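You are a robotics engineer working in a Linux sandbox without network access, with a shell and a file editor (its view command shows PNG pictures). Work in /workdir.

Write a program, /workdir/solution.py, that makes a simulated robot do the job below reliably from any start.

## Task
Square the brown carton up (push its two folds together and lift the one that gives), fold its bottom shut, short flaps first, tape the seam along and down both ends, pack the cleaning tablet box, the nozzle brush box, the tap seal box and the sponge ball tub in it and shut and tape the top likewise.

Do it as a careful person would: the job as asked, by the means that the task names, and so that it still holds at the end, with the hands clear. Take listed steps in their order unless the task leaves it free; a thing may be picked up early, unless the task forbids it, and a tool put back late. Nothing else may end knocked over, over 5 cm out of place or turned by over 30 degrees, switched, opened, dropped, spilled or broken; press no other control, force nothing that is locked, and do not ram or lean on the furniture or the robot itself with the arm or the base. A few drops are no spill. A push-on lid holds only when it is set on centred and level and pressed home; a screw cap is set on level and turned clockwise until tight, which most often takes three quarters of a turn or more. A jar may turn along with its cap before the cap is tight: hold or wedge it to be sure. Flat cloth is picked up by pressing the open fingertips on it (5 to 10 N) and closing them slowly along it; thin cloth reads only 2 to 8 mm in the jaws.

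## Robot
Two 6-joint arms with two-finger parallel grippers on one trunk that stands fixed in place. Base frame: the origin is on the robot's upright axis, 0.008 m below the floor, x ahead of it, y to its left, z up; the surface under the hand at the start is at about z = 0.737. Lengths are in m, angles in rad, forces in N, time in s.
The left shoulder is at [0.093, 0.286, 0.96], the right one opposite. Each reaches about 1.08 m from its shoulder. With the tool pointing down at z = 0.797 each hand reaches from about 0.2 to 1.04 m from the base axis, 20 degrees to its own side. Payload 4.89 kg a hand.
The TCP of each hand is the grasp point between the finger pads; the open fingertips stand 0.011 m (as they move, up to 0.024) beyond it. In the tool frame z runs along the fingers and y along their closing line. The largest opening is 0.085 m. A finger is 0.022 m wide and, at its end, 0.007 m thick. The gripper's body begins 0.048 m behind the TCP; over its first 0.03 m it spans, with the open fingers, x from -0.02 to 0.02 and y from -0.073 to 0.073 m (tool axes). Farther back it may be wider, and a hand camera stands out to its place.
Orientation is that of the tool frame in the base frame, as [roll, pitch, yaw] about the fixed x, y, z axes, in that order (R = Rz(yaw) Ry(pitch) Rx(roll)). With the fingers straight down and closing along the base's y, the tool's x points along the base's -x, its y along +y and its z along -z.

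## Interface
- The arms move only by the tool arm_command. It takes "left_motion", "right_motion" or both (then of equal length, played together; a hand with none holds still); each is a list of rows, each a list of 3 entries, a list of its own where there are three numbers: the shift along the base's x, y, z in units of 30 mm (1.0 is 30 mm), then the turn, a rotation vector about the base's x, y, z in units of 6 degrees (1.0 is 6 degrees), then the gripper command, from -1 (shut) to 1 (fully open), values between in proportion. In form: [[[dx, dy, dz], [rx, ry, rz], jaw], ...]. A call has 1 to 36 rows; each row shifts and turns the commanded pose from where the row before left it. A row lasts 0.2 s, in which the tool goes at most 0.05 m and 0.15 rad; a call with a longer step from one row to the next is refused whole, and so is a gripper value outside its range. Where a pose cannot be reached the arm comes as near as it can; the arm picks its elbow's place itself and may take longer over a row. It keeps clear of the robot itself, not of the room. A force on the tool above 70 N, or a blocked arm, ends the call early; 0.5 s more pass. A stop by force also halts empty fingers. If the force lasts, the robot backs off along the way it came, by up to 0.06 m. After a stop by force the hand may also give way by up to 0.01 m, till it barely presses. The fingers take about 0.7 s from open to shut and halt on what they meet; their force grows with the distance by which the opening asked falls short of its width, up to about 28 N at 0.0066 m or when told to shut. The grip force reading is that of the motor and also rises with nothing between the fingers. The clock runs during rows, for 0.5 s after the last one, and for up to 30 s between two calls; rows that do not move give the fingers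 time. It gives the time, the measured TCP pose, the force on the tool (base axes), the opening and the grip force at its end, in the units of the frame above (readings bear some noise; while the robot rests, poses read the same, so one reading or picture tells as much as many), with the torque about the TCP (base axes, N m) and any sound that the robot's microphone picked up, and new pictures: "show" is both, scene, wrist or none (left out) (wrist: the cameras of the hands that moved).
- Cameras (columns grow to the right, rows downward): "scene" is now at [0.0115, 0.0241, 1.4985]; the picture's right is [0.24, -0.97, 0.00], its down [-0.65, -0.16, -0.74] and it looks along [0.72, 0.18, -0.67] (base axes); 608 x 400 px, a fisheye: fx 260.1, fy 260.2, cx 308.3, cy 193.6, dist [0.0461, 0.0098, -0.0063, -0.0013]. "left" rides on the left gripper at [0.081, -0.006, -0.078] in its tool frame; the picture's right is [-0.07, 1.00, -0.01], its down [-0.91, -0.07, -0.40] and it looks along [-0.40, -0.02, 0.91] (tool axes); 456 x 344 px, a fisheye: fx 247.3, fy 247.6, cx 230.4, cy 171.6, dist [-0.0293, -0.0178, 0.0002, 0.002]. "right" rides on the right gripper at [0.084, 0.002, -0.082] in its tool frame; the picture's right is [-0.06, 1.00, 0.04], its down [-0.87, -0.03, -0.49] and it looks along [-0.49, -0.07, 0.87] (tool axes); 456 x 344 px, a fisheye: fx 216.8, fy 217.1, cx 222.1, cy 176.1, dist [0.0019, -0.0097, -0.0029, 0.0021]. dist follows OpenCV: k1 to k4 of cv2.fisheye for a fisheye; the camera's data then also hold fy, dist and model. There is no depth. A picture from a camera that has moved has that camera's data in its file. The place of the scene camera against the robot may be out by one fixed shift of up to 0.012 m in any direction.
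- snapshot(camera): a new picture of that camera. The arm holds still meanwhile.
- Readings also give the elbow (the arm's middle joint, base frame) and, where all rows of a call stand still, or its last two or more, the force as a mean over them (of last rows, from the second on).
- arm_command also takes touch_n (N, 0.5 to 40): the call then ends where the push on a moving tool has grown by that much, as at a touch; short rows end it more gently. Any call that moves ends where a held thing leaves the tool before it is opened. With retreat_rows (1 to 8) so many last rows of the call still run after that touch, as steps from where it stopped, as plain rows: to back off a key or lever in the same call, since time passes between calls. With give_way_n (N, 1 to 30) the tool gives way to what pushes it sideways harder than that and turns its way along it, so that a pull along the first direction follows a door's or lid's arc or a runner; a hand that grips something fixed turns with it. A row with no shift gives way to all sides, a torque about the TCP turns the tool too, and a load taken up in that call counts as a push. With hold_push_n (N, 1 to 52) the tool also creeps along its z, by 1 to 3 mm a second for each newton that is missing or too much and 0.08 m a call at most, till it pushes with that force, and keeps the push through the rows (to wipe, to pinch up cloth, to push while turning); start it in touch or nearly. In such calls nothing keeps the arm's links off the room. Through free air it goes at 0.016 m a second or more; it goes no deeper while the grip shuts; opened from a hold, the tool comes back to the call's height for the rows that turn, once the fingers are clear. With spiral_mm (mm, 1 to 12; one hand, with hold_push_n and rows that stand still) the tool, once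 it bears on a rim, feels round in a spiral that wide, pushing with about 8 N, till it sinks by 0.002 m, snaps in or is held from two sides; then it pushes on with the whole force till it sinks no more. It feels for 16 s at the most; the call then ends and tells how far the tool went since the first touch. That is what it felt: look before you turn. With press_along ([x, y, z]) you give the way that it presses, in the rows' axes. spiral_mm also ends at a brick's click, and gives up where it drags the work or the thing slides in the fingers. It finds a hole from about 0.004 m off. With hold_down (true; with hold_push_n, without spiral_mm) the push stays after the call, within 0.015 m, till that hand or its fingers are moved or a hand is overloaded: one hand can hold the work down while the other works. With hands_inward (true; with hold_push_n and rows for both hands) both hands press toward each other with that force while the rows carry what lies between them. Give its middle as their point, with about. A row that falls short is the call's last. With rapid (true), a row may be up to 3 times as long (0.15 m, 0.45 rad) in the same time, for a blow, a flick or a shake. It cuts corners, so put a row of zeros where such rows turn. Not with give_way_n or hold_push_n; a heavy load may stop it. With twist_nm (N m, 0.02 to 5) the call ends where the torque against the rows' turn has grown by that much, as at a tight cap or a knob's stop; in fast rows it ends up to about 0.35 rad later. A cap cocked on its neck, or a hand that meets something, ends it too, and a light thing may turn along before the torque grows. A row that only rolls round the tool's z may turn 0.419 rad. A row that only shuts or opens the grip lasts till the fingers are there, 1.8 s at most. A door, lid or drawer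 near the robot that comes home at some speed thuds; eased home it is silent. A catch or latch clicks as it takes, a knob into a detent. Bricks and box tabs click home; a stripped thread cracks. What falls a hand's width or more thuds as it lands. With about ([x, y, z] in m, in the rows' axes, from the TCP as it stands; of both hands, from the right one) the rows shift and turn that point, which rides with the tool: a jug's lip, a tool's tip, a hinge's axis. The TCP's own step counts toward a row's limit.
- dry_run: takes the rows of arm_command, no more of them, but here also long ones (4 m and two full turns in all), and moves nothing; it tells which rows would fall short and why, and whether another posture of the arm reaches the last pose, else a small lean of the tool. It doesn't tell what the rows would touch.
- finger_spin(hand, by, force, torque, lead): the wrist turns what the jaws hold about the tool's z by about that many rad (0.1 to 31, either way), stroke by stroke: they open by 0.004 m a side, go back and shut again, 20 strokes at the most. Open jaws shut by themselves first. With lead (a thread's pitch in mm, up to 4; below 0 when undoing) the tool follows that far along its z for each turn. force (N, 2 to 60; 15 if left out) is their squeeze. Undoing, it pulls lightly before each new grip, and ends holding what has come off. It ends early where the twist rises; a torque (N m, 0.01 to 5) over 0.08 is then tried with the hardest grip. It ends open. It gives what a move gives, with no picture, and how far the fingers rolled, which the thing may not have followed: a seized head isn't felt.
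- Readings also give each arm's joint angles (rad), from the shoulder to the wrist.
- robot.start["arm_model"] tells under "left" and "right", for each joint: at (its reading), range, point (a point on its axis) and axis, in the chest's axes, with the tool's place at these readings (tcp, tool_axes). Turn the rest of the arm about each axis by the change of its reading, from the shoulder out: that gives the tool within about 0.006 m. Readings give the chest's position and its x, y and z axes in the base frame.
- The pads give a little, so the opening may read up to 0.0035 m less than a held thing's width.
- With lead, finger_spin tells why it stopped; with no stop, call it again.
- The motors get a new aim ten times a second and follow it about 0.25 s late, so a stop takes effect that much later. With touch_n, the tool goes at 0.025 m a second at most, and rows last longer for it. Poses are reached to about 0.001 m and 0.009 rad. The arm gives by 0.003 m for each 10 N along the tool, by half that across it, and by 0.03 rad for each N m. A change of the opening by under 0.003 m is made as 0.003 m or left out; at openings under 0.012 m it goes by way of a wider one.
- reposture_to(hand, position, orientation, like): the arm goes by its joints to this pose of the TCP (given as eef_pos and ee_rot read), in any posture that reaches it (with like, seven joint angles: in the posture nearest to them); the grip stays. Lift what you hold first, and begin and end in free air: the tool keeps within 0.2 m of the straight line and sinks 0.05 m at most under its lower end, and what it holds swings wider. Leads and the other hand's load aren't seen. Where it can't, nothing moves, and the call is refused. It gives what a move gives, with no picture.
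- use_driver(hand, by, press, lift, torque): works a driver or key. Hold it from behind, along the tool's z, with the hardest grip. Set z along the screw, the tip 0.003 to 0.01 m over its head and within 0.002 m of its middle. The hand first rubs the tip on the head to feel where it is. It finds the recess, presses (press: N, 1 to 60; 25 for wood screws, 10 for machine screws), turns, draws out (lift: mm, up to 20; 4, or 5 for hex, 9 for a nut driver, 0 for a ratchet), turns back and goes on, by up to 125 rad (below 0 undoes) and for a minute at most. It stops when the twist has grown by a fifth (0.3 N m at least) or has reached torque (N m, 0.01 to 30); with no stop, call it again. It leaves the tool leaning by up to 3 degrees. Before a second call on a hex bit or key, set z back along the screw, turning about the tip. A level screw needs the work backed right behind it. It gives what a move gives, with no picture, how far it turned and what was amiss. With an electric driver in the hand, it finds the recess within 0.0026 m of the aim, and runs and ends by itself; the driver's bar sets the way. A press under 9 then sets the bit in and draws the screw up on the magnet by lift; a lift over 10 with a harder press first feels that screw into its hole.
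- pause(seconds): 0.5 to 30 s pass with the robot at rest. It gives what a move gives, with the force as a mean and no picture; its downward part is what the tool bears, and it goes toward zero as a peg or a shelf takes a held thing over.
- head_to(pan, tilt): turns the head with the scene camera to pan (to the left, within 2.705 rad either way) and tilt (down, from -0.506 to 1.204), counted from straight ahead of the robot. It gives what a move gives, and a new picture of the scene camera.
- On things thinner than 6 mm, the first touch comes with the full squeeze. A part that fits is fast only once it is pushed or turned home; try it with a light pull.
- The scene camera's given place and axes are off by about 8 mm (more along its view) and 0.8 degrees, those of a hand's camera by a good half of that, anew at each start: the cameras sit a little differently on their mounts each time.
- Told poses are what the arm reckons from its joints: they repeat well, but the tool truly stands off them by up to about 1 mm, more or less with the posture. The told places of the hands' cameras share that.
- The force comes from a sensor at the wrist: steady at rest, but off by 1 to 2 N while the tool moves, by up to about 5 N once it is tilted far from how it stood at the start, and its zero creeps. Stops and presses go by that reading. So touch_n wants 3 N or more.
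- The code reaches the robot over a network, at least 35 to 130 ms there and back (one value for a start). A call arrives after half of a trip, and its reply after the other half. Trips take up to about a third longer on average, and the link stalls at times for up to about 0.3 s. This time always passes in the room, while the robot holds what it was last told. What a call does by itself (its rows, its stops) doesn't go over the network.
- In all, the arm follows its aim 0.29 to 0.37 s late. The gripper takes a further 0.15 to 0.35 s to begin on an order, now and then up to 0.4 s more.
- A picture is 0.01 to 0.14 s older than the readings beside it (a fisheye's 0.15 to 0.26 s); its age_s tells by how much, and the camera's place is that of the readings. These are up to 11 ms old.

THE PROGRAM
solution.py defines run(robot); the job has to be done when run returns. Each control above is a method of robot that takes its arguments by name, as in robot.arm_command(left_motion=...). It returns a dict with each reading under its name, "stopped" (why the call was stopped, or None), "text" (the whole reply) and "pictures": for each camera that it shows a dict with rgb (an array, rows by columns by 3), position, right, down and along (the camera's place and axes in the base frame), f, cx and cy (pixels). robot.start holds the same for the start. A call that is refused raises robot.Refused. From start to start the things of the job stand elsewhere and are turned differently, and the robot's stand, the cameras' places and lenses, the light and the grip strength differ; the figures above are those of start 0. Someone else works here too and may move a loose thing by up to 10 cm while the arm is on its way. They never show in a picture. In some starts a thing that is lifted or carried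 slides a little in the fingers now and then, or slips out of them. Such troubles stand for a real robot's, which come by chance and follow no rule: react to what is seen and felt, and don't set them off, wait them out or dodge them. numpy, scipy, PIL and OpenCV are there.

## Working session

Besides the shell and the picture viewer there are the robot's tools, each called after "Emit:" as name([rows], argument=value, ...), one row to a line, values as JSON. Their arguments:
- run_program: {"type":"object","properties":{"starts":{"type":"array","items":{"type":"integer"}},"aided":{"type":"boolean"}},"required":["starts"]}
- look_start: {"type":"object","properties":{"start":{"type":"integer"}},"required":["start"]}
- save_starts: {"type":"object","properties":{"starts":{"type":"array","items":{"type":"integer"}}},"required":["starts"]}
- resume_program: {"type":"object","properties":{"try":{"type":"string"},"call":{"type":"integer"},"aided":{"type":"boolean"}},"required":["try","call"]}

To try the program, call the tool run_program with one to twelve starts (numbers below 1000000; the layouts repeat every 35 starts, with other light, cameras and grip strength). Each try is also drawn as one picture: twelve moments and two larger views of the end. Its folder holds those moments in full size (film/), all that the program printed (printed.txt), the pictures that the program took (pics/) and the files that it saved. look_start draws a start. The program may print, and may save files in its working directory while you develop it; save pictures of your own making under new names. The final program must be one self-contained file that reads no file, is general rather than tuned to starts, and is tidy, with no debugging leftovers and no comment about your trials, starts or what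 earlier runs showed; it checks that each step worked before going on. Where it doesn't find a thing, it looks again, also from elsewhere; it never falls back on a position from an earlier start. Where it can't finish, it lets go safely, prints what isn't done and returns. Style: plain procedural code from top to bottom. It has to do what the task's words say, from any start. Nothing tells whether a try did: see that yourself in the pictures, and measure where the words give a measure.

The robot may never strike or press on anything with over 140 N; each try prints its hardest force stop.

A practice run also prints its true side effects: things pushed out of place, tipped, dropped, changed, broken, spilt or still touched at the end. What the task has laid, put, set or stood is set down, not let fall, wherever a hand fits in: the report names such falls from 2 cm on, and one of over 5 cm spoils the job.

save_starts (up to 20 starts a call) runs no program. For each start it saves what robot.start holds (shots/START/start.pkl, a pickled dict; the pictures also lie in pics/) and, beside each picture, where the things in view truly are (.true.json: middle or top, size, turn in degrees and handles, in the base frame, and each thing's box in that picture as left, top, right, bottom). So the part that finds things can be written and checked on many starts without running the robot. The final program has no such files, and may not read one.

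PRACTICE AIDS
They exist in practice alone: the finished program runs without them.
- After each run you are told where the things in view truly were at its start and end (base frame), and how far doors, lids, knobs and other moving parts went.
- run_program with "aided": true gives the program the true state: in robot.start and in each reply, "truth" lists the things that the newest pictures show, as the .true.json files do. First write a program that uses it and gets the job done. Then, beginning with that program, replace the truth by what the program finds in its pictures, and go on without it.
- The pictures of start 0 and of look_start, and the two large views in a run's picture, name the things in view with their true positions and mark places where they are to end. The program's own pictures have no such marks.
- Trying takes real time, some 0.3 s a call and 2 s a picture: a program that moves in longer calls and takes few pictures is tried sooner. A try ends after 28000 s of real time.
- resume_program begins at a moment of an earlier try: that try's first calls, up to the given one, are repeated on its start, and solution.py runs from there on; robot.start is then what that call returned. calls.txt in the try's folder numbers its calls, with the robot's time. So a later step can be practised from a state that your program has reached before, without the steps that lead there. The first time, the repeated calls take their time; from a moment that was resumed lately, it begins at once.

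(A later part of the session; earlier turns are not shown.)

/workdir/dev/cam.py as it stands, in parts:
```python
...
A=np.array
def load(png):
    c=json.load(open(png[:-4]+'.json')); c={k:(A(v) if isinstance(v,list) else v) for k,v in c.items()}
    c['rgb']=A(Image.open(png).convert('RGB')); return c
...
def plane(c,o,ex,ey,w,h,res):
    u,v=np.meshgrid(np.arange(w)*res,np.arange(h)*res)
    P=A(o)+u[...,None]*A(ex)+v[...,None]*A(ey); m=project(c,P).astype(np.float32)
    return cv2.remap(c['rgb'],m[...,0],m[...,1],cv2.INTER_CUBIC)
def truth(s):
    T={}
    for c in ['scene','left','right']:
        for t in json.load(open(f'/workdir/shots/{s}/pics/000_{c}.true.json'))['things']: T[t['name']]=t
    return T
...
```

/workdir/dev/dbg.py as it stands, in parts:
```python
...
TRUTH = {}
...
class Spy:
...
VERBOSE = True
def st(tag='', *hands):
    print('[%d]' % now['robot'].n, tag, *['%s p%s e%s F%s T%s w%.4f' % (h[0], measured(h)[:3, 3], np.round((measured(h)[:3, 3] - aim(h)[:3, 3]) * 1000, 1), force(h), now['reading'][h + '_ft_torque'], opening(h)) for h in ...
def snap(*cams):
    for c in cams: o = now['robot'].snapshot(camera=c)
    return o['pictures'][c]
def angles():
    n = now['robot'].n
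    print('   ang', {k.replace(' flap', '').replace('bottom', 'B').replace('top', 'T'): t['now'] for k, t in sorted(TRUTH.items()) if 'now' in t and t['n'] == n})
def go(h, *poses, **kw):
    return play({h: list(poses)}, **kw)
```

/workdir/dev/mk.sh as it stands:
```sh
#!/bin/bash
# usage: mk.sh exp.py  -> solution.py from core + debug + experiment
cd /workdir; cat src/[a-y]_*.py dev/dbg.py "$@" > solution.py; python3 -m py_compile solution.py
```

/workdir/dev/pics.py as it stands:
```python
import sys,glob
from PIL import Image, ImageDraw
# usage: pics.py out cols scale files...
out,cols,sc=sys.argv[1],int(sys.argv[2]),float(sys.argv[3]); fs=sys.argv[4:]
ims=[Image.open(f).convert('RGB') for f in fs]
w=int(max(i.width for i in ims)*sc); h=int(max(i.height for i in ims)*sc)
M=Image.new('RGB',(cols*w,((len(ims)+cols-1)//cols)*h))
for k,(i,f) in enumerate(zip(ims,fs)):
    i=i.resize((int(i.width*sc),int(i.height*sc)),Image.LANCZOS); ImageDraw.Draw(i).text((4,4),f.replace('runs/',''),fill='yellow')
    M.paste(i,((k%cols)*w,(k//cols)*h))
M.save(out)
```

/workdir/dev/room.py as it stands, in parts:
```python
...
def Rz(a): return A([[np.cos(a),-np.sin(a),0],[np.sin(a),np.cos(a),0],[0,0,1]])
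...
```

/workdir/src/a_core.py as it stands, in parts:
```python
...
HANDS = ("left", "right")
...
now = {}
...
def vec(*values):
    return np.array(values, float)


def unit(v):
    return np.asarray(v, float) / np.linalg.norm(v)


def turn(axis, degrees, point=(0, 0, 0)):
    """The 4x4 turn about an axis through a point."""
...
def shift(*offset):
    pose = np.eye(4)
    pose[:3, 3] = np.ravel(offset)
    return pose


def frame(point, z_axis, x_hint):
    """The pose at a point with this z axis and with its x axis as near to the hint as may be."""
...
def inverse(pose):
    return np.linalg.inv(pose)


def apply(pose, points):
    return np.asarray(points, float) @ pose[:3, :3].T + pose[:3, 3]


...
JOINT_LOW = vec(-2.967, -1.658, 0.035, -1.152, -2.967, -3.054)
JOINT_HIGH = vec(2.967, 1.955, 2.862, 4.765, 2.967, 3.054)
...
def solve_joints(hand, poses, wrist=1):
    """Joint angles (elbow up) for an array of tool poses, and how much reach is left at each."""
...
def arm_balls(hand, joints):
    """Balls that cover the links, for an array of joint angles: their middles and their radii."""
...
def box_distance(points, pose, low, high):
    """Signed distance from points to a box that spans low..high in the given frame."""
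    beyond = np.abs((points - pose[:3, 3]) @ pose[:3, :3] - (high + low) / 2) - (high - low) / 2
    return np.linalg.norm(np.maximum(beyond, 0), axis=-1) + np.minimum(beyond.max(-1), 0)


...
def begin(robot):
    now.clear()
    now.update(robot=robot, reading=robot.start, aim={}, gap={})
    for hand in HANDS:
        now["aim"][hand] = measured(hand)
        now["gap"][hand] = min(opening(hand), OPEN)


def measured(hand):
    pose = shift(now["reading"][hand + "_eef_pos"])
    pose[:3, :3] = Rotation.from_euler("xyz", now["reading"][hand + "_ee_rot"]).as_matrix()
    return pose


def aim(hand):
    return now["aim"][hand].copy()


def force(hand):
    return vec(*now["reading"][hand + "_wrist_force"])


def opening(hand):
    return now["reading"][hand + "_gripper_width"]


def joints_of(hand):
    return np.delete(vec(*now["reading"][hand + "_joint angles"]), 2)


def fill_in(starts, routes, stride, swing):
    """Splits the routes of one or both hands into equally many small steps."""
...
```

View /workdir/dev/v.png

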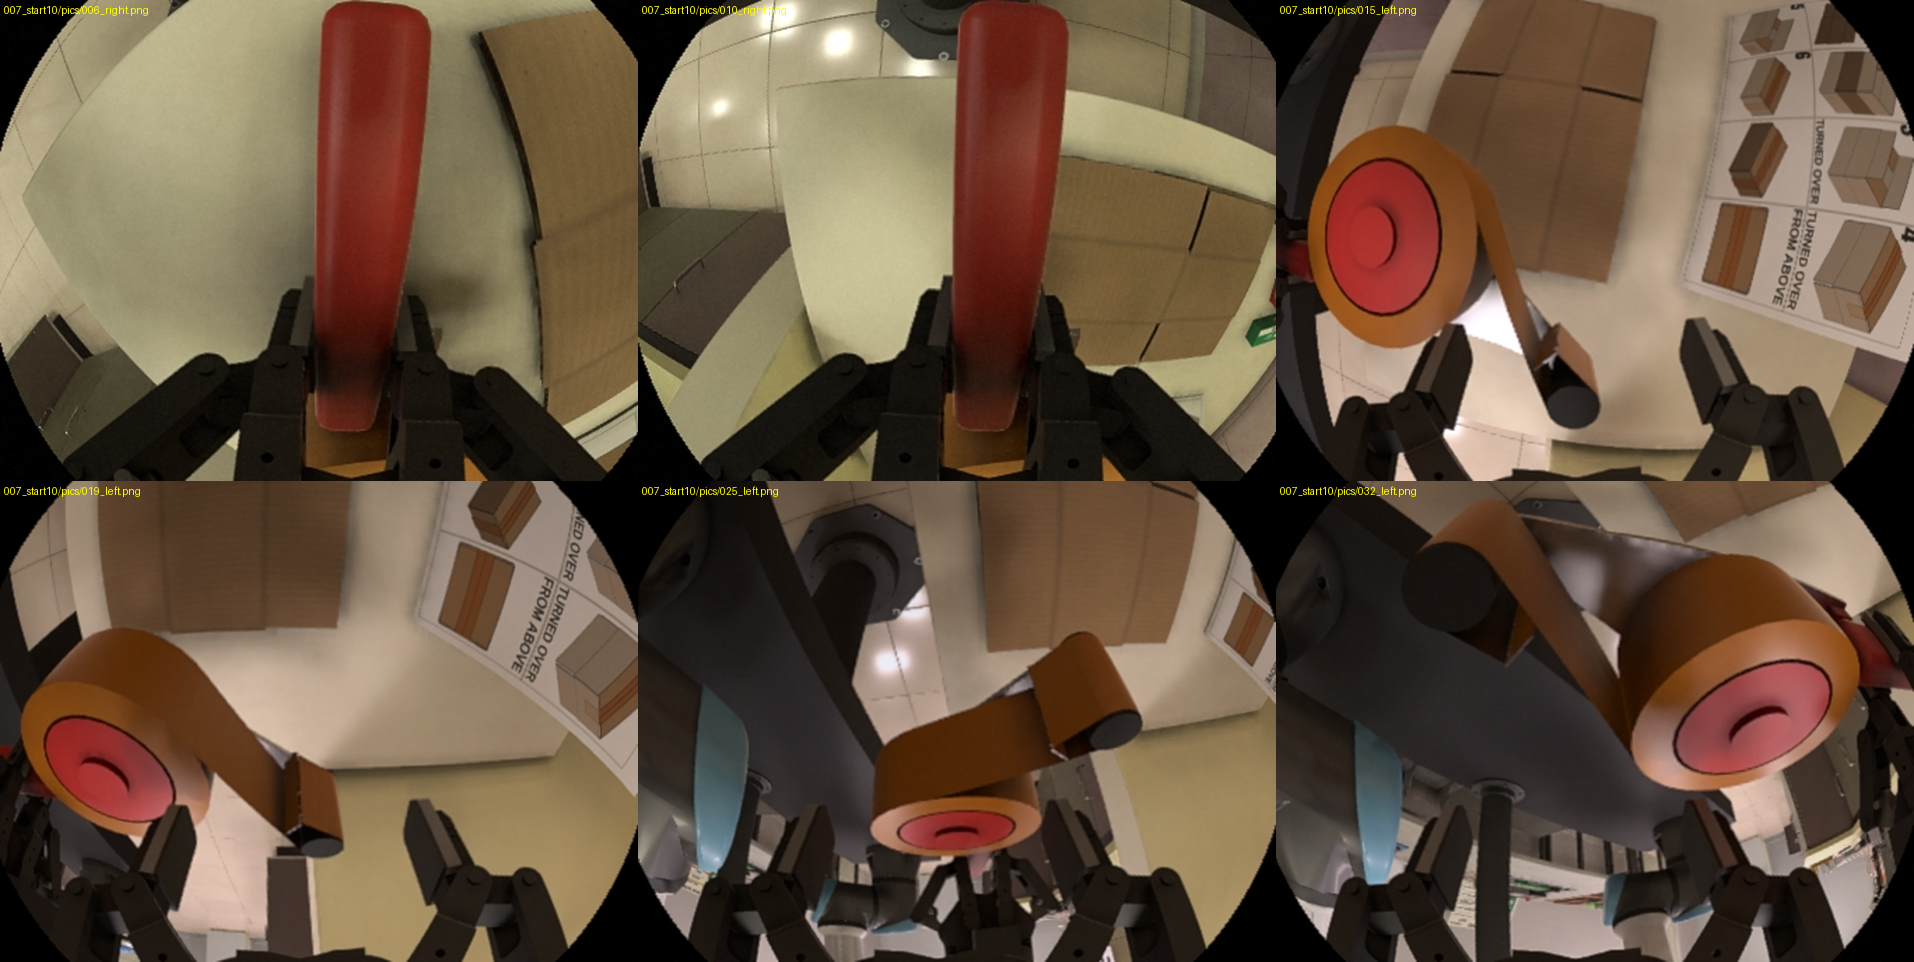

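```bash
cd /workdir/dev; python3 - <<'E'
from cam import *
from room import Rz
out=[]
for f,c0,yaw,z in [('007_start10/pics/015_left',[.4194,.15,.95],0,.024),('007_start10/pics/032_left',[.35,.15,.949],140,.024),('006_start3/pics/005_left',[0.583, -0.136, 0.752],18,.024),('006_start3/pics/005_left',[0.583, -0.136, 0.752],18,.012)]:
    c=load(f'../runs/{f}.png'); R=Rz(np.radians(yaw)); x0=0.0 if len(out)<2 else -.03 if len(out)==2 else -.17
    im=plane(c,A(c0)+R@[x0,.08,z],R[:,0],-R[:,1],800,600,.00025).copy()
    for x in np.arange(-.2,.2,.02):
        u=int(round((x-x0)/.00025)); cv2.line(im,(u,0),(u,600),(0,255,255),1); cv2.putText(im,'%.0f'%(x*1000),(u+2,12),0,.45,(0,0,255))
    for y in np.arange(-.06,.08,.02):
        v=int(round((.08-y)/.00025)); cv2.line(im,(0,v),(800,v),(0,255,255),1); cv2.putText(im,'%.0f'%(y*1000),(2,v-2),0,.45,(0,0,255))
    out.append(im)
Image.fromarray(np.vstack([np.hstack(out[:2]),np.hstack(out[2:])])).save('v.png')
E
```

```text
(no output)
```

View /workdir/dev/v.png

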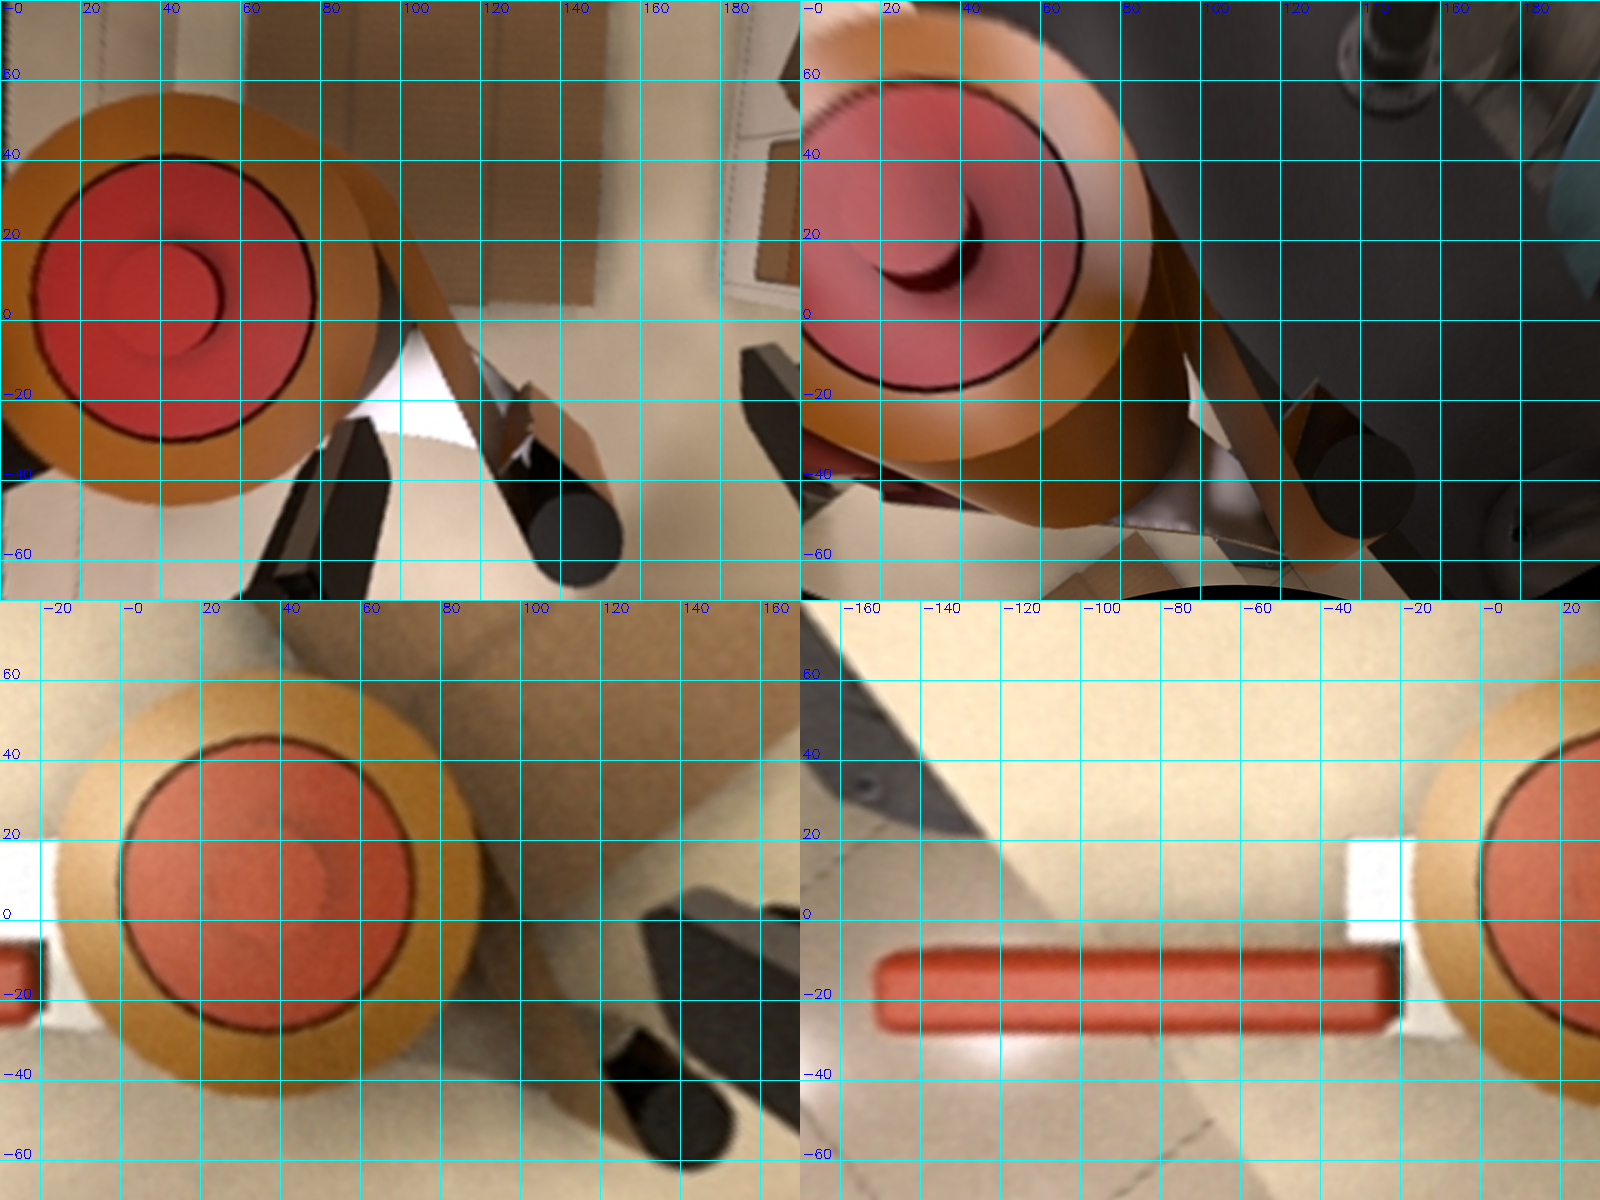

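```bash
cd /workdir; cat > src/b_vision.py <<'E'


# ---------------------------------------------------------------- cameras

def lens_gain(picture, angle):
    k, square = picture["dist"], angle * angle
    return 1 + square * (k[0] + square * (k[1] + square * (k[2] + square * k[3])))


def project(picture, points):
    """Pixel positions of points given in the base frame."""
    offset = np.asarray(points, float) - picture["position"]
    x, y = offset @ picture["right"], offset @ picture["down"]
    radius = np.hypot(x, y) + 1e-12
    angle = np.arctan2(radius, offset @ picture["along"])
    scale = np.where(angle < 1.3, angle * lens_gain(picture, angle), 9) / radius
    return np.stack([picture["cx"] + picture["f"] * scale * x, picture["cy"] + picture["fy"] * scale * y], -1)


def rays(picture, pixels):
    pixels = np.asarray(pixels, float)
    x = (pixels[..., :1] - picture["cx"]) / picture["f"]
    y = (pixels[..., 1:] - picture["cy"]) / picture["fy"]
    angle = radius = np.hypot(x, y) + 1e-12
    for _ in range(8):
        angle = radius / lens_gain(picture, np.minimum(angle, 1.4))
    return np.sin(angle) / radius * (x * picture["right"] + y * picture["down"]) + np.cos(angle) * picture["along"]


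def on_level(picture, pixels, height):
    """Where the rays through these pixels meet a level plane."""
    directions = rays(picture, pixels)
    return picture["position"] + directions * (height - picture["position"][2]) / directions[..., 2:]


def sample(image, pixels):
    pixels = pixels.astype(np.float32)
    return cv2.remap(image, pixels[..., 0], pixels[..., 1], cv2.INTER_LINEAR)


def colour_slopes(picture, blur):
    lab = cv2.cvtColor(picture["rgb"], cv2.COLOR_RGB2LAB) * np.float32([1, 2, 2])
    lab = cv2.GaussianBlur(lab, (0, 0), blur) * (blur / 8)
    return cv2.Sobel(lab, -1, 1, 0), cv2.Sobel(lab, -1, 0, 1)


def edge_points(edges, spacing):
    """Points along straight edges, and the direction of the edge at each."""
    points, directions = [], []
    for a, b in np.asarray(edges, float):
        count = max(2, round(np.linalg.norm(b - a) / spacing))
        points += [a + (b - a) * (k + 0.5) / count for k in range(count)]
        directions += [unit(b - a)] * count
    return np.array(points), np.array(directions)


def edge_strength(picture, slopes, points, directions):
    """How clearly (0 to 1) the picture shows an edge of that direction at each point of a 2D array of points."""
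    pixels = project(picture, points)
    tangent = project(picture, points + 0.003 * directions) - pixels
    tangent /= np.linalg.norm(tangent, axis=-1, keepdims=True) + 1e-9
    gx, gy = (sample(slope, pixels) for slope in slopes)
    across = np.linalg.norm(gx * tangent[..., 1:] - gy * tangent[..., :1], axis=-1)
    along = np.linalg.norm(gx * tangent[..., :1] + gy * tangent[..., 1:], axis=-1)
    return np.maximum(across - 2 * along, 0) / (across + 5)


# ---------------------------------------------------------------- the room
# Table frame: the origin is the near right corner of its top, x runs to the back and y to the left.

TABLE_DEPTH, TABLE_WIDTH, TABLE_HEIGHT = 0.80, 0.84, 0.731
PARTITION_LOW, PARTITION_HIGH = vec(0.28, -0.14, -0.7), vec(1.2, -0.025, 0.64)


def room_edges():
    (x0, y0, _), (x1, y1, top) = PARTITION_LOW, PARTITION_HIGH
    return [((0, 0, 0), (0, TABLE_WIDTH, 0)), ((0, 0, 0), (0.45, 0, 0)),
            ((0, TABLE_WIDTH, 0), (TABLE_DEPTH, TABLE_WIDTH, 0)), ((TABLE_DEPTH, 0, 0), (TABLE_DEPTH, TABLE_WIDTH, 0)),
            ((x0, y0, 0), (x0, y0, top)), ((x0, y1, 0), (x0, y1, top)), ((x0, y0, top), (x0, y1, top)),
            ((x0, y0, top), (0.6, y0, top)), ((x0, y1, top), (0.6, y1, top))]


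def find_table(picture, height):
    """Fits the edges of the table and of the partition beside it. Returns the table frame and how well it fits."""
    points, directions = edge_points(room_edges(), 0.02)
    corners = np.array([(x, y, height) for x in np.arange(0.05, 0.65, 0.025) for y in np.arange(-0.6, 0.25, 0.025)])
    slopes, guesses = colour_slopes(picture, 3.0), []
    for yaw in np.arange(-80, 30, 2.5):
        spun = turn(Z, yaw)
        scores = edge_strength(picture, slopes, apply(spun, points[::2]) + corners[:, None],
                               apply(spun, directions[::2])).mean(1)
        guesses.append((scores.max(), vec(*corners[scores.argmax(), :2], yaw / 60)))
    slopes = colour_slopes(picture, 1.2)

    def pose_of(v):
        return shift(v[0], v[1], height) @ turn(Z, 60 * v[2])

    def misfit(v):
        pose = pose_of(v)
        return -edge_strength(picture, slopes, apply(pose, points)[None], directions @ pose[:3, :3].T).mean()

    fits = [minimize(misfit, v, method="Nelder-Mead", options={"initial_simplex": np.vstack([v, v + 0.012 * np.eye(3)]), "xatol": 3e-4})
            for _, v in sorted(guesses, key=lambda guess: -guess[0])[:6]]
    best = min(fits, key=lambda fit: fit.fun)
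    return pose_of(best.x), -best.fun


def hand_balls(gap):
    """Balls that cover the gripper and its camera, in the tool frame: rows of x, y, z and radius."""
    tip, half = fingertip(gap), gap / 2
    side = [(half + 0.002, tip - 0.009, 0.009), (half + 0.004, tip - 0.026, 0.011), (half + 0.014, tip - 0.05, 0.018),
            (0.05 + 0.1 * gap, -0.065 - 0.2 * gap, 0.016), (0.034 + 0.3 * gap, -0.048 - 0.15 * gap, 0.016)]
    return np.array([(0, sign * y, z, r) for y, z, r in side for sign in (1, -1)]
                    + [(0, 0, -0.088, 0.04), (0.086, 0, -0.09, 0.024), (0.055, 0, -0.105, 0.015)])


def fingertip(gap):
    """How far the fingertips stand beyond the TCP at this opening."""
    return math.sqrt(0.05715 ** 2 - (gap / 2 - 0.0054) ** 2) - 0.0327


def body_balls(hand, poses, joints, gap, load=None):
    middles, radii = arm_balls(hand, joints)
    own = hand_balls(gap) if load is None else np.vstack([hand_balls(gap), load])
    placed = np.einsum("nij,kj->nki", poses[:, :3, :3], own[:, :3]) + poses[:, None, :3, 3]
    return np.concatenate([middles, placed], 1), np.concatenate([radii, own[:, 3]])
E
cat >> dev/dbg.py <<'E'
_play = play
def play(routes, *a, **kw):
    if 'table' in now:
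        steps = fill_in(now['aim'], {h: routes.get(h, [aim(h)]) for h in HANDS}, 0.03, 0.1); B = {}; msg = []
        for h in HANDS:
            P = np.array(steps[h]); q, left = solve_joints(h, P, 1 if joints_of(h)[4] > 0 else -1)
            m, r = B[h] = body_balls(h, P, q, now['gap'][h])
            if h not in routes: continue
            v = dict(part=(box_distance(m, now['table'], PARTITION_LOW, PARTITION_HIGH) - r).min(), reach=left.min(), lim=np.minimum(q - JOINT_LOW, JOINT_HIGH - q).min() / 10, sing=np.abs(q[:, 4]).min() / 10,
                     tab=(box_distance(m, now['table'], vec(0, 0, -.04), vec(.8, .84, 0)) - r)[:, r > 0.012].min() + 0.01)
            msg += ['%s %s %.3f' % (h, k, x) for k, x in v.items() if x < 0.015]
        d = (np.linalg.norm(B['left'][0][:, :, None] - B['right'][0][:, None], axis=-1) - B['left'][1][:, None] - B['right'][1]).min()
        if d < 0.015: msg.append('arms %.3f' % d)
        if msg: print('  [%d] model:' % (now['robot'].n + 1), msg)
    return _play(routes, *a, **kw)
def setup(robot, s=None):
    robot = Spy(robot); begin(robot)
    if s is not None:
        t = TABLES[str(s % 35)]; now['table'] = shift(t[:3]) @ turn(Z, math.degrees(t[3]))
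    return robot
def flat_frame(s):
    top, yaw = INSIDE[str(s % 35)]
    K = shift(top) @ turn(Z, yaw) @ shift(0, 0.0445, 0); K[2, 3] = now['table'][2, 3]
    return K
def tipped(point, z, xh, gap):
    return frame(vec(*point), z, xh) @ shift(0, 0, -fingertip(gap))
def lean(d, deg):
    return -Z * math.cos(math.radians(deg)) - unit(d) * math.sin(math.radians(deg))
E
python3 - <<'E'
import json,sys
sys.path.insert(0,'/workdir/dev')
from cam import truth
T={k:[round(x,4) for x in v] for k,v in json.load(open('/workdir/dev/tables.json')).items()}
I={str(s):(truth(s)['brown carton inside']['top'],truth(s)['brown carton inside']['yaw']) for s in range(35)}
G={str(s):(truth(s)['red tape gun']['centre'],truth(s)['red tape gun']['yaw']) for s in range(35)}
open('/workdir/dev/dbg.py','a').write(f'TABLES = {T}\nINSIDE = {I}\nGUNS = {G}\n')
E
cat > dev/e1.py <<'E'
def run(robot):
    s = 14
    robot = setup(robot, s); K = flat_frame(s)
    now['gap'].update(left=0.06, right=0.06)
    L = K @ tipped([-0.128, 0, 0.005], lean(-X, 20), -X, 0.06)
    def R(th, extra=0, ln=20, drop=0.004):
        c = vec(0.11 + 0.152 * math.cos(math.radians(th)), 0, 0.004 + 0.152 * math.sin(math.radians(th)))
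        return K @ tipped(c + X * extra, lean(X, ln), -X, 0.06) @ shift(-0.011, 0, drop)
    up = shift(0, 0, 0.1)
    play({'left': [up @ L, L], 'right': [up @ R(2, 0.008, drop=0), R(2, 0.008, drop=0)]}); st('down'); snap('scene', 'right')
    print(go('right', R(2, -0.02, drop=0), touch_n=5)); st('touch'); 
    e = (inverse(K) @ measured('right'))[0, 3] - (inverse(K) @ R(2, 0, drop=0))[0, 3]; print('e', e)
    last = 2
    for th in [10, 25, 45, 65, 80, 90]:
        go('right', *[R(t, e - 0.001, 20 - t * 0.3, min(0.012, t * 0.0004)) for t in np.linspace(last, th, 6)[1:]], speed=0.05); last = th
        st(th); snap('scene'); angles()
    snap('right')
    for th in [80, 65, 45, 25]:
        go('right', *[R(t, e - 0.001, 20 - t * 0.3, min(0.012, t * 0.0004)) for t in np.linspace(last, th, 6)[1:]], speed=0.05); last = th
        st(th); snap('scene'); angles()
E
dev/mk.sh dev/e1.py
cat > dev/last.sh <<'E'
#!/bin/bash
# usage: last.sh pattern cols scale  -> montage of the newest run's pictures
cd /workdir; d=$(ls -dt runs/* | head -1); python3 dev/pics.py dev/v.png ${2:-3} ${3:-1} $(ls $d/pics/*${1}*.png | grep -v /000_)
E
chmod +x dev/last.sh
```

```text
(no output)
```

Emit:
run_program(starts=[14], aided=true)

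```text
start 14: the program ran to its end; ended at 30 s after 25 calls; force stops 0; side effects: parcel left is still touched; picture: runs/008_start14/film.png
truly, at the start (base frame, m): cleaning tablet box middle [0.859, 0.186, 0.756], turned 164.0 degrees; brown carton inside top [0.676, 0.048, 0.818], turned -142.0 degrees; nozzle brush box middle [0.987, 0.055, 0.753], turned 105.0 degrees; tap seal box middle [0.96, 0.221, 0.753], turned 127.0 degrees; sponge ball tub middle [1.029, 0.15, 0.758], turned 45.0 degrees; brown carton back wall middle [0.586, -0.08, 0.75], turned to 178.0 degrees (shut 90.0, open 0.0); brown carton back top flap middle [0.64, -0.15, 0.75], turned to 0.0 degrees (shut 90.0, open 0.0); brown carton back bottom flap middle [0.531, -0.01, 0.75], turned to 0.0 degrees (shut 90.0, open 0.0); brown carton left bottom flap middle [0.679, 0.101, 0.748], turned to 0.0 degrees (shut 90.0, open 0.0); brown carton front bottom flap middle [0.649, 0.082, 0.741], turned to 0.0 degrees (shut 90.0, open 0.0); red tape gun middle [0.501, -0.317, 0.769], turned -1.0 degrees; brown carton left wall middle [0.731, 0.034, 0.748], turned to 2.0 degrees (shut 90.0, open 0.0); brown carton front top flap middle [0.758, -0.058, 0.741], turned to 0.0 degrees (shut 90.0, open 0.0); brown carton left top flap middle [0.784, -0.033, 0.748], turned to 0.0 degrees (shut 90.0, open 0.0)
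truly, at the end (base frame, m): cleaning tablet box middle [0.859, 0.186, 0.756], turned 164.0 degrees; brown carton inside top [0.724, 0.088, 0.818], turned -142.0 degrees; nozzle brush box middle [0.987, 0.055, 0.753], turned 105.0 degrees; tap seal box middle [0.96, 0.221, 0.753], turned 127.0 degrees; sponge ball tub middle [1.029, 0.15, 0.758], turned 45.0 degrees; brown carton left wall middle [0.78, 0.075, 0.748], turned to 2.0 degrees (shut 90.0, open 0.0); brown carton left top flap middle [0.832, 0.008, 0.748], turned to -0.8 degrees (shut 90.0, open 0.0); brown carton left bottom flap middle [0.727, 0.141, 0.748], turned to -0.4 degrees (shut 90.0, open 0.0); brown carton front top flap middle [0.807, -0.017, 0.741], turned to 0.0 degrees (shut 90.0, open 0.0); brown carton front bottom flap middle [0.697, 0.122, 0.741], turned to 0.0 degrees (shut 90.0, open 0.0); brown carton back wall middle [0.635, -0.04, 0.75], turned to 178.0 degrees (shut 90.0, open 0.0); red tape gun middle [0.501, -0.317, 0.769], turned -1.0 degrees; brown carton back bottom flap middle [0.579, 0.029, 0.751], turned to -0.9 degrees (shut 90.0, open 0.0); brown carton back top flap middle [0.69, -0.11, 0.751], turned to -0.9 degrees (shut 90.0, open 0.0); carton leaflet middle [0.986, -0.298, 0.872], turned -130.0 degrees
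truly, parts that move: brown carton back wall turns from 90 (shut) to 0 (open) degrees: 178 at the start, 178 to 178 on the way, 178 at the end; brown carton back top flap turns from 90 (shut) to 0 (open) degrees: 0 at the start, -0.9 to 0 on the way, -0.9 at the end; brown carton back bottom flap turns from 90 (shut) to 0 (open) degrees: 0 at the start, -0.9 to 0 on the way, -0.9 at the end; brown carton left bottom flap turns from 90 (shut) to 0 (open) degrees: 0 at the start, -0.4 to 0 on the way, -0.4 at the end; brown carton front bottom flap turns from 90 (shut) to 0 (open) degrees: 0 at the start, 0 to 0 on the way, 0 at the end; brown carton left wall turns from 90 (shut) to 0 (open) degrees: 2 at the start, 2 to 2 on the way, 2 at the end; brown carton front top flap turns from 90 (shut) to 0 (open) degrees: 0 at the start, 0 to 0 on the way, 0 at the end; brown carton left top flap turns from 90 (shut) to 0 (open) degrees: 0 at the start, -0.8 to 0 on the way, -0.8 at the end
5  1.1] F[-12.9 -10.7   3.7] T[-0.05, 0.3, -0.02] w0.0608
   ang {'back B': 0.0, 'back T': 0.0, 'back wall': 178.0, 'front B': 0.0, 'front T': 0.0, 'left B': 0.0, 'left T': 0.0, 'left wall': 2.0}
[11] 65 l p[0.8107 0.0951 0.7645] e[ 1.3 -0.6  1.8] F[0.4 1.5 7.1] T[-0.04, 0.02, 0.05] w0.0640 r p[ 0.5735 -0.0897  0.8891] e[ 0.2 -1.   0.6] F[ 0.3 -0.8 -0.4] T[0.11, 0.03, -0.01] w0.0605
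   ang {'back B': -0.9, 'back T': -0.9, 'back wall': 178.0, 'front B': 0.0, 'front T': 0.0, 'left B': -0.4, 'left T': -0.8, 'left wall': 2.0}
[13] 80 l p[0.8105 0.0952 0.7649] e[ 1.1 -0.5  2.2] F[0.  0.6 7.2] T[0.02, -0.08, 0.02] w0.0632 r p[ 0.6034 -0.0648  0.9024] e[-0.2  0.3  1.1] F[ 0.  -0.3 -0.1] T[0.04, -0.01, -0.01] w0.0605
   ang {'back B': -0.9, 'back T': -0.9, 'back wall': 178.0, 'front B': 0.0, 'front T': 0.0, 'left B': -0.4, 'left T': -0.8, 'left wall': 2.0}
[15] 90 l p[0.8105 0.0952 0.7649] e[ 1.1 -0.5  2.2] F[0.5 1.  6.9] T[-0.02, -0.06, 0.03] w0.0632 r p[ 0.6245 -0.0493  0.9051] e[-0.2 -0.7  0.9] F[0.2 0.3 0. ] T[-0.03, 0.03, 0.01] w0.0605
   ang {'back B': -0.9, 'back T': -0.9, 'back wall': 178.0, 'front B': 0.0, 'front T': 0.0, 'left B': -0.4, 'left T': -0.8, 'left wall': 2.0}
[18] 80 l p[0.8105 0.0952 0.7649] e[ 1.1 -0.5  2.2] F[0.5 0.9 7. ] T[0.02, -0.1, 0.03] w0.0632 r p[ 0.6039 -0.0649  0.9024] e[0.3 0.2 1.1] F[0.4 0.5 0.2] T[-0.03, 0.05, 0.01] w0.0605
   ang {'back B': -0.9, 'back T': -0.9, 'back wall': 178.0, 'front B': 0.0, 'front T': 0.0, 'left B': -0.4, 'left T': -0.8, 'left wall': 2.0}
[20] 65 l p[0.8105 0.0952 0.7649] e[ 1.1 -0.5  2.2] F[0.3 1.2 7.2] T[0.01, -0.07, 0.04] w0.0632 r p[ 0.5732 -0.089   0.8891] e[-0.1 -0.3  0.6] F[0.2 0.3 0.1] T[-0.03, 0.03, 0.0] w0.0605
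   ang {'back B': -0.9, 'back T': -0.9, 'back wall': 178.0, 'front B': 0.0, 'front T': 0.0, 'left B': -0.4, 'left T': -0.8, 'left wall': 2.0}
[22] 45 l p[0.8105 0.0952 0.7649] e[ 1.1 -0.5  2.2] F[0.4 0.7 6.9] T[0.03, -0.05, 0.03] w0.0632 r p[ 0.5388 -0.1161  0.8577] e[ 0.1 -0.4  0.6] F[0.9 0.2 0.6] T[0.0, 0.13, 0.0] w0.0605
   ang {'back B': -0.9, 'back T': -0.9, 'back wall': 178.0, 'front B': 0.0, 'front T': 0.0, 'left B': -0.4, 'left T': -0.8, 'left wall': 2.0}
[24] 25 l p[0.8105 0.0951 0.7649] e[ 1.1 -0.6  2.2] F[0.4 0.8 6.9] T[0.03, -0.05, 0.02] w0.0632 r p[ 0.5145 -0.1354  0.8159] e[ 0.4 -0.4  1.4] F[ 0.4 -1.   0.6] T[0.14, 0.1, 0.02] w0.0605
   ang {'back B': -0.9, 'back T': -0.9, 'back wall': 178.0, 'front B': 0.0, 'front T': 0.0, 'left B': -0.4, 'left T': -0.8, 'left wall': 2.0}
```

```bash
cd /workdir; grep -v ang runs/008_start14/printed.txt | head -9; f=($(ls runs/008_start14/pics/*.png | grep -v /000_)); python3 dev/pics.py dev/v.png 3 1 ${f[@]:0:6}
```

```text
[1] down l p[0.8101 0.0955 0.7627] e[ 0.7 -0.2 -0. ] F[-0.1  0.5  1.1] T[-0.03, -0.06, 0.04] w0.0605 r p[ 0.4772 -0.1635  0.7636] e[-0.3  0.1  0.3] F[-0.2 -1.   0.6] T[0.13, 0.02, 0.02] w0.0605
None
[4] touch l p[0.8103 0.0958 0.7632] e[0.9 0.1 0.5] F[1.  1.9 2.8] T[-0.07, -0.12, 0.05] w0.0605 r p[ 0.4992 -0.1472  0.764 ] e[-0.3 -0.9  0.7] F[-2.4 -3.8  0.9] T[0.26, 0.07, 0.05] w0.0605
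e -0.01920548887628304
[5] 10 l p[0.811  0.0962 0.7637] e[1.6 0.5 1. ] F[2.5 2.9 3.6] T[-0.04, -0.08, 0.0] w0.0608 r p[ 0.5023 -0.1444  0.7816] e[-0.7 -0.7  0.2] F[-3.4 -4.2 -0.2] T[0.15, 0.09, 0.03] w0.0605
[7] 25 l p[0.8105 0.0963 0.7645] e[1.1 0.6 1.8] F[1.6 3.5 8.3] T[0.15, -0.01, -0.05] w0.0699 r p[ 0.5132 -0.1358  0.8152] e[-0.9 -0.8  0.7] F[-3.4 -4.  -0.1] T[0.13, 0.1, 0.02] w0.0605
[9] 45 l p[0.8151 0.099  0.7695] e[5.7 3.3 6.8] F[ 9.3  7.6 11.3] T[0.16, -0.35, 0.04] w0.0621 r p[ 0.5345 -0.1192  0.8582] e[-4.2 -3.5  1.1] F[-12.9 -10.7   3.7] T[-0.05, 0.3, -0.02] w0.0608
[11] 65 l p[0.8107 0.0951 0.7645] e[ 1.3 -0.6  1.8] F[0.4 1.5 7.1] T[-0.04, 0.02, 0.05] w0.0640 r p[ 0.5735 -0.0897  0.8891] e[ 0.2 -1.   0.6] F[ 0.3 -0.8 -0.4] T[0.11, 0.03, -0.01] w0.0605
[13] 80 l p[0.8105 0.0952 0.7649] e[ 1.1 -0.5  2.2] F[0.  0.6 7.2] T[0.02, -0.08, 0.02] w0.0632 r p[ 0.6034 -0.0648  0.9024] e[-0.2  0.3  1.1] F[ 0.  -0.3 -0.1] T[0.04, -0.01, -0.01] w0.0605
```

View /workdir/dev/v.png

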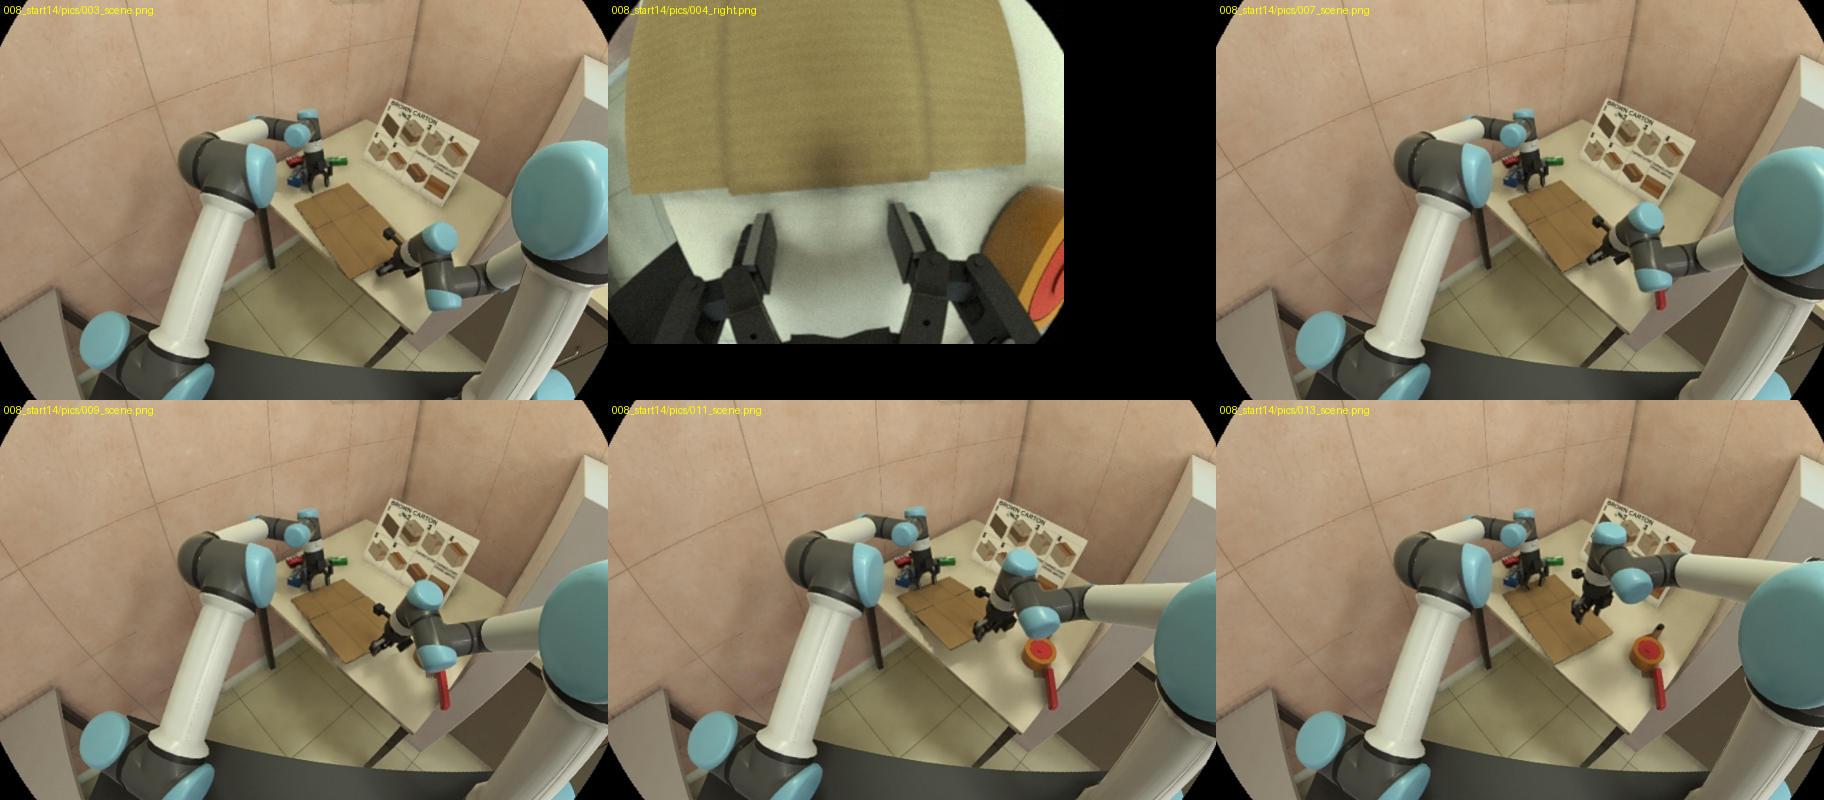

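```bash
cd /workdir; python3 - <<'E'
import re
s=open('dev/dbg.py').read()
a=s.index("def st("); b=s.index("def snap(")
s=s[:a]+'''def st(tag='', *hands):
    K = now.get('K', np.eye(4)); R = K[:3, :3]
    f = lambda v, n: ' '.join('%.*f' % (n, x) for x in v)
    print('[%d]' % now['robot'].n, tag, *['%s p(%s) e(%s) F(%s) w%.1f' % (h[0].upper(), f((inverse(K) @ measured(h))[:3, 3] * 1000, 0), f((measured(h)[:3, 3] - aim(h)[:3, 3]) @ R * 1000, 0), f(force(h) @ R, 1), opening(h) * 1000) for h in hands or HANDS])
'''+s[b:]
a=s.index("def angles("); b=s.index("def go(")
s=s[:a]+'''def angles():
    n = now['robot'].n
    print('     ', *['%s%s=%.0f' % (k[0], k.split()[1][0].upper(), t['now']) for k, t in sorted(TRUTH.items(), key=lambda kv: kv[0].split()[::-1]) if 'now' in t and t['n'] == n])
'''+s[b:]
open('dev/dbg.py','w').write(s)
E
cat > dev/e1.py <<'E'
def run(robot):
    s = 14
    robot = setup(robot, s); K = now['K'] = flat_frame(s)
    now['gap'].update(left=0.05, right=0.05)
    def L(x): return K @ tipped([-0.128 + x, 0, 0.001], lean(-X, 0), -X, 0.05)
    def R(th, extra=0, ln=5, drop=0.004):
        c = vec(0.11 + 0.152 * math.cos(math.radians(th)), 0, 0.004 + 0.152 * math.sin(math.radians(th)))
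        return K @ tipped(c + X * extra, lean(X, ln), -X, 0.05) @ shift(-0.011, 0, drop)
    up = shift(0, 0, 0.1)
    play({'left': [up @ L(0), L(0)], 'right': [up @ R(2, 0.008), R(2, 0.008, drop=0.007)]}); st('down')
    go('left', L(0.006))
    print(go('right', R(2, -0.02, drop=0.007), touch_n=6)); st('touch'); 
    e = (inverse(K) @ measured('right'))[0, 3] - (inverse(K) @ R(2, 0, drop=0.007))[0, 3]; print('e', e)
    for k in range(12):
        play({'left': [L(0.006 + 0.002 * k)], 'right': [R(15, e - 0.002 * k, drop=0.007)]}, speed=0.03); st(k); angles()
        if TRUTH['left wall']['now'] > 5 or np.linalg.norm(force('right')) > 50: break
    snap('scene', 'right', 'left')
    play({'left': [L(0.008)], 'right': [R(25, e - 0.002, drop=0.007)]}, speed=0.03); st(25); angles()
    last = 25
    for th in [45, 65, 80, 90, 80, 65, 45]:
        go('right', *[R(t, e - 0.002, 5 - (t - 25) * 0.3, 0.007 + (t - 25) * 0.0001) for t in np.linspace(last, th, 6)[1:]], speed=0.05); last = th
        st(th); angles()
        if th == 90: snap('scene', 'right', 'left')
E
dev/mk.sh dev/e1.py
```

```text
(no output)
```

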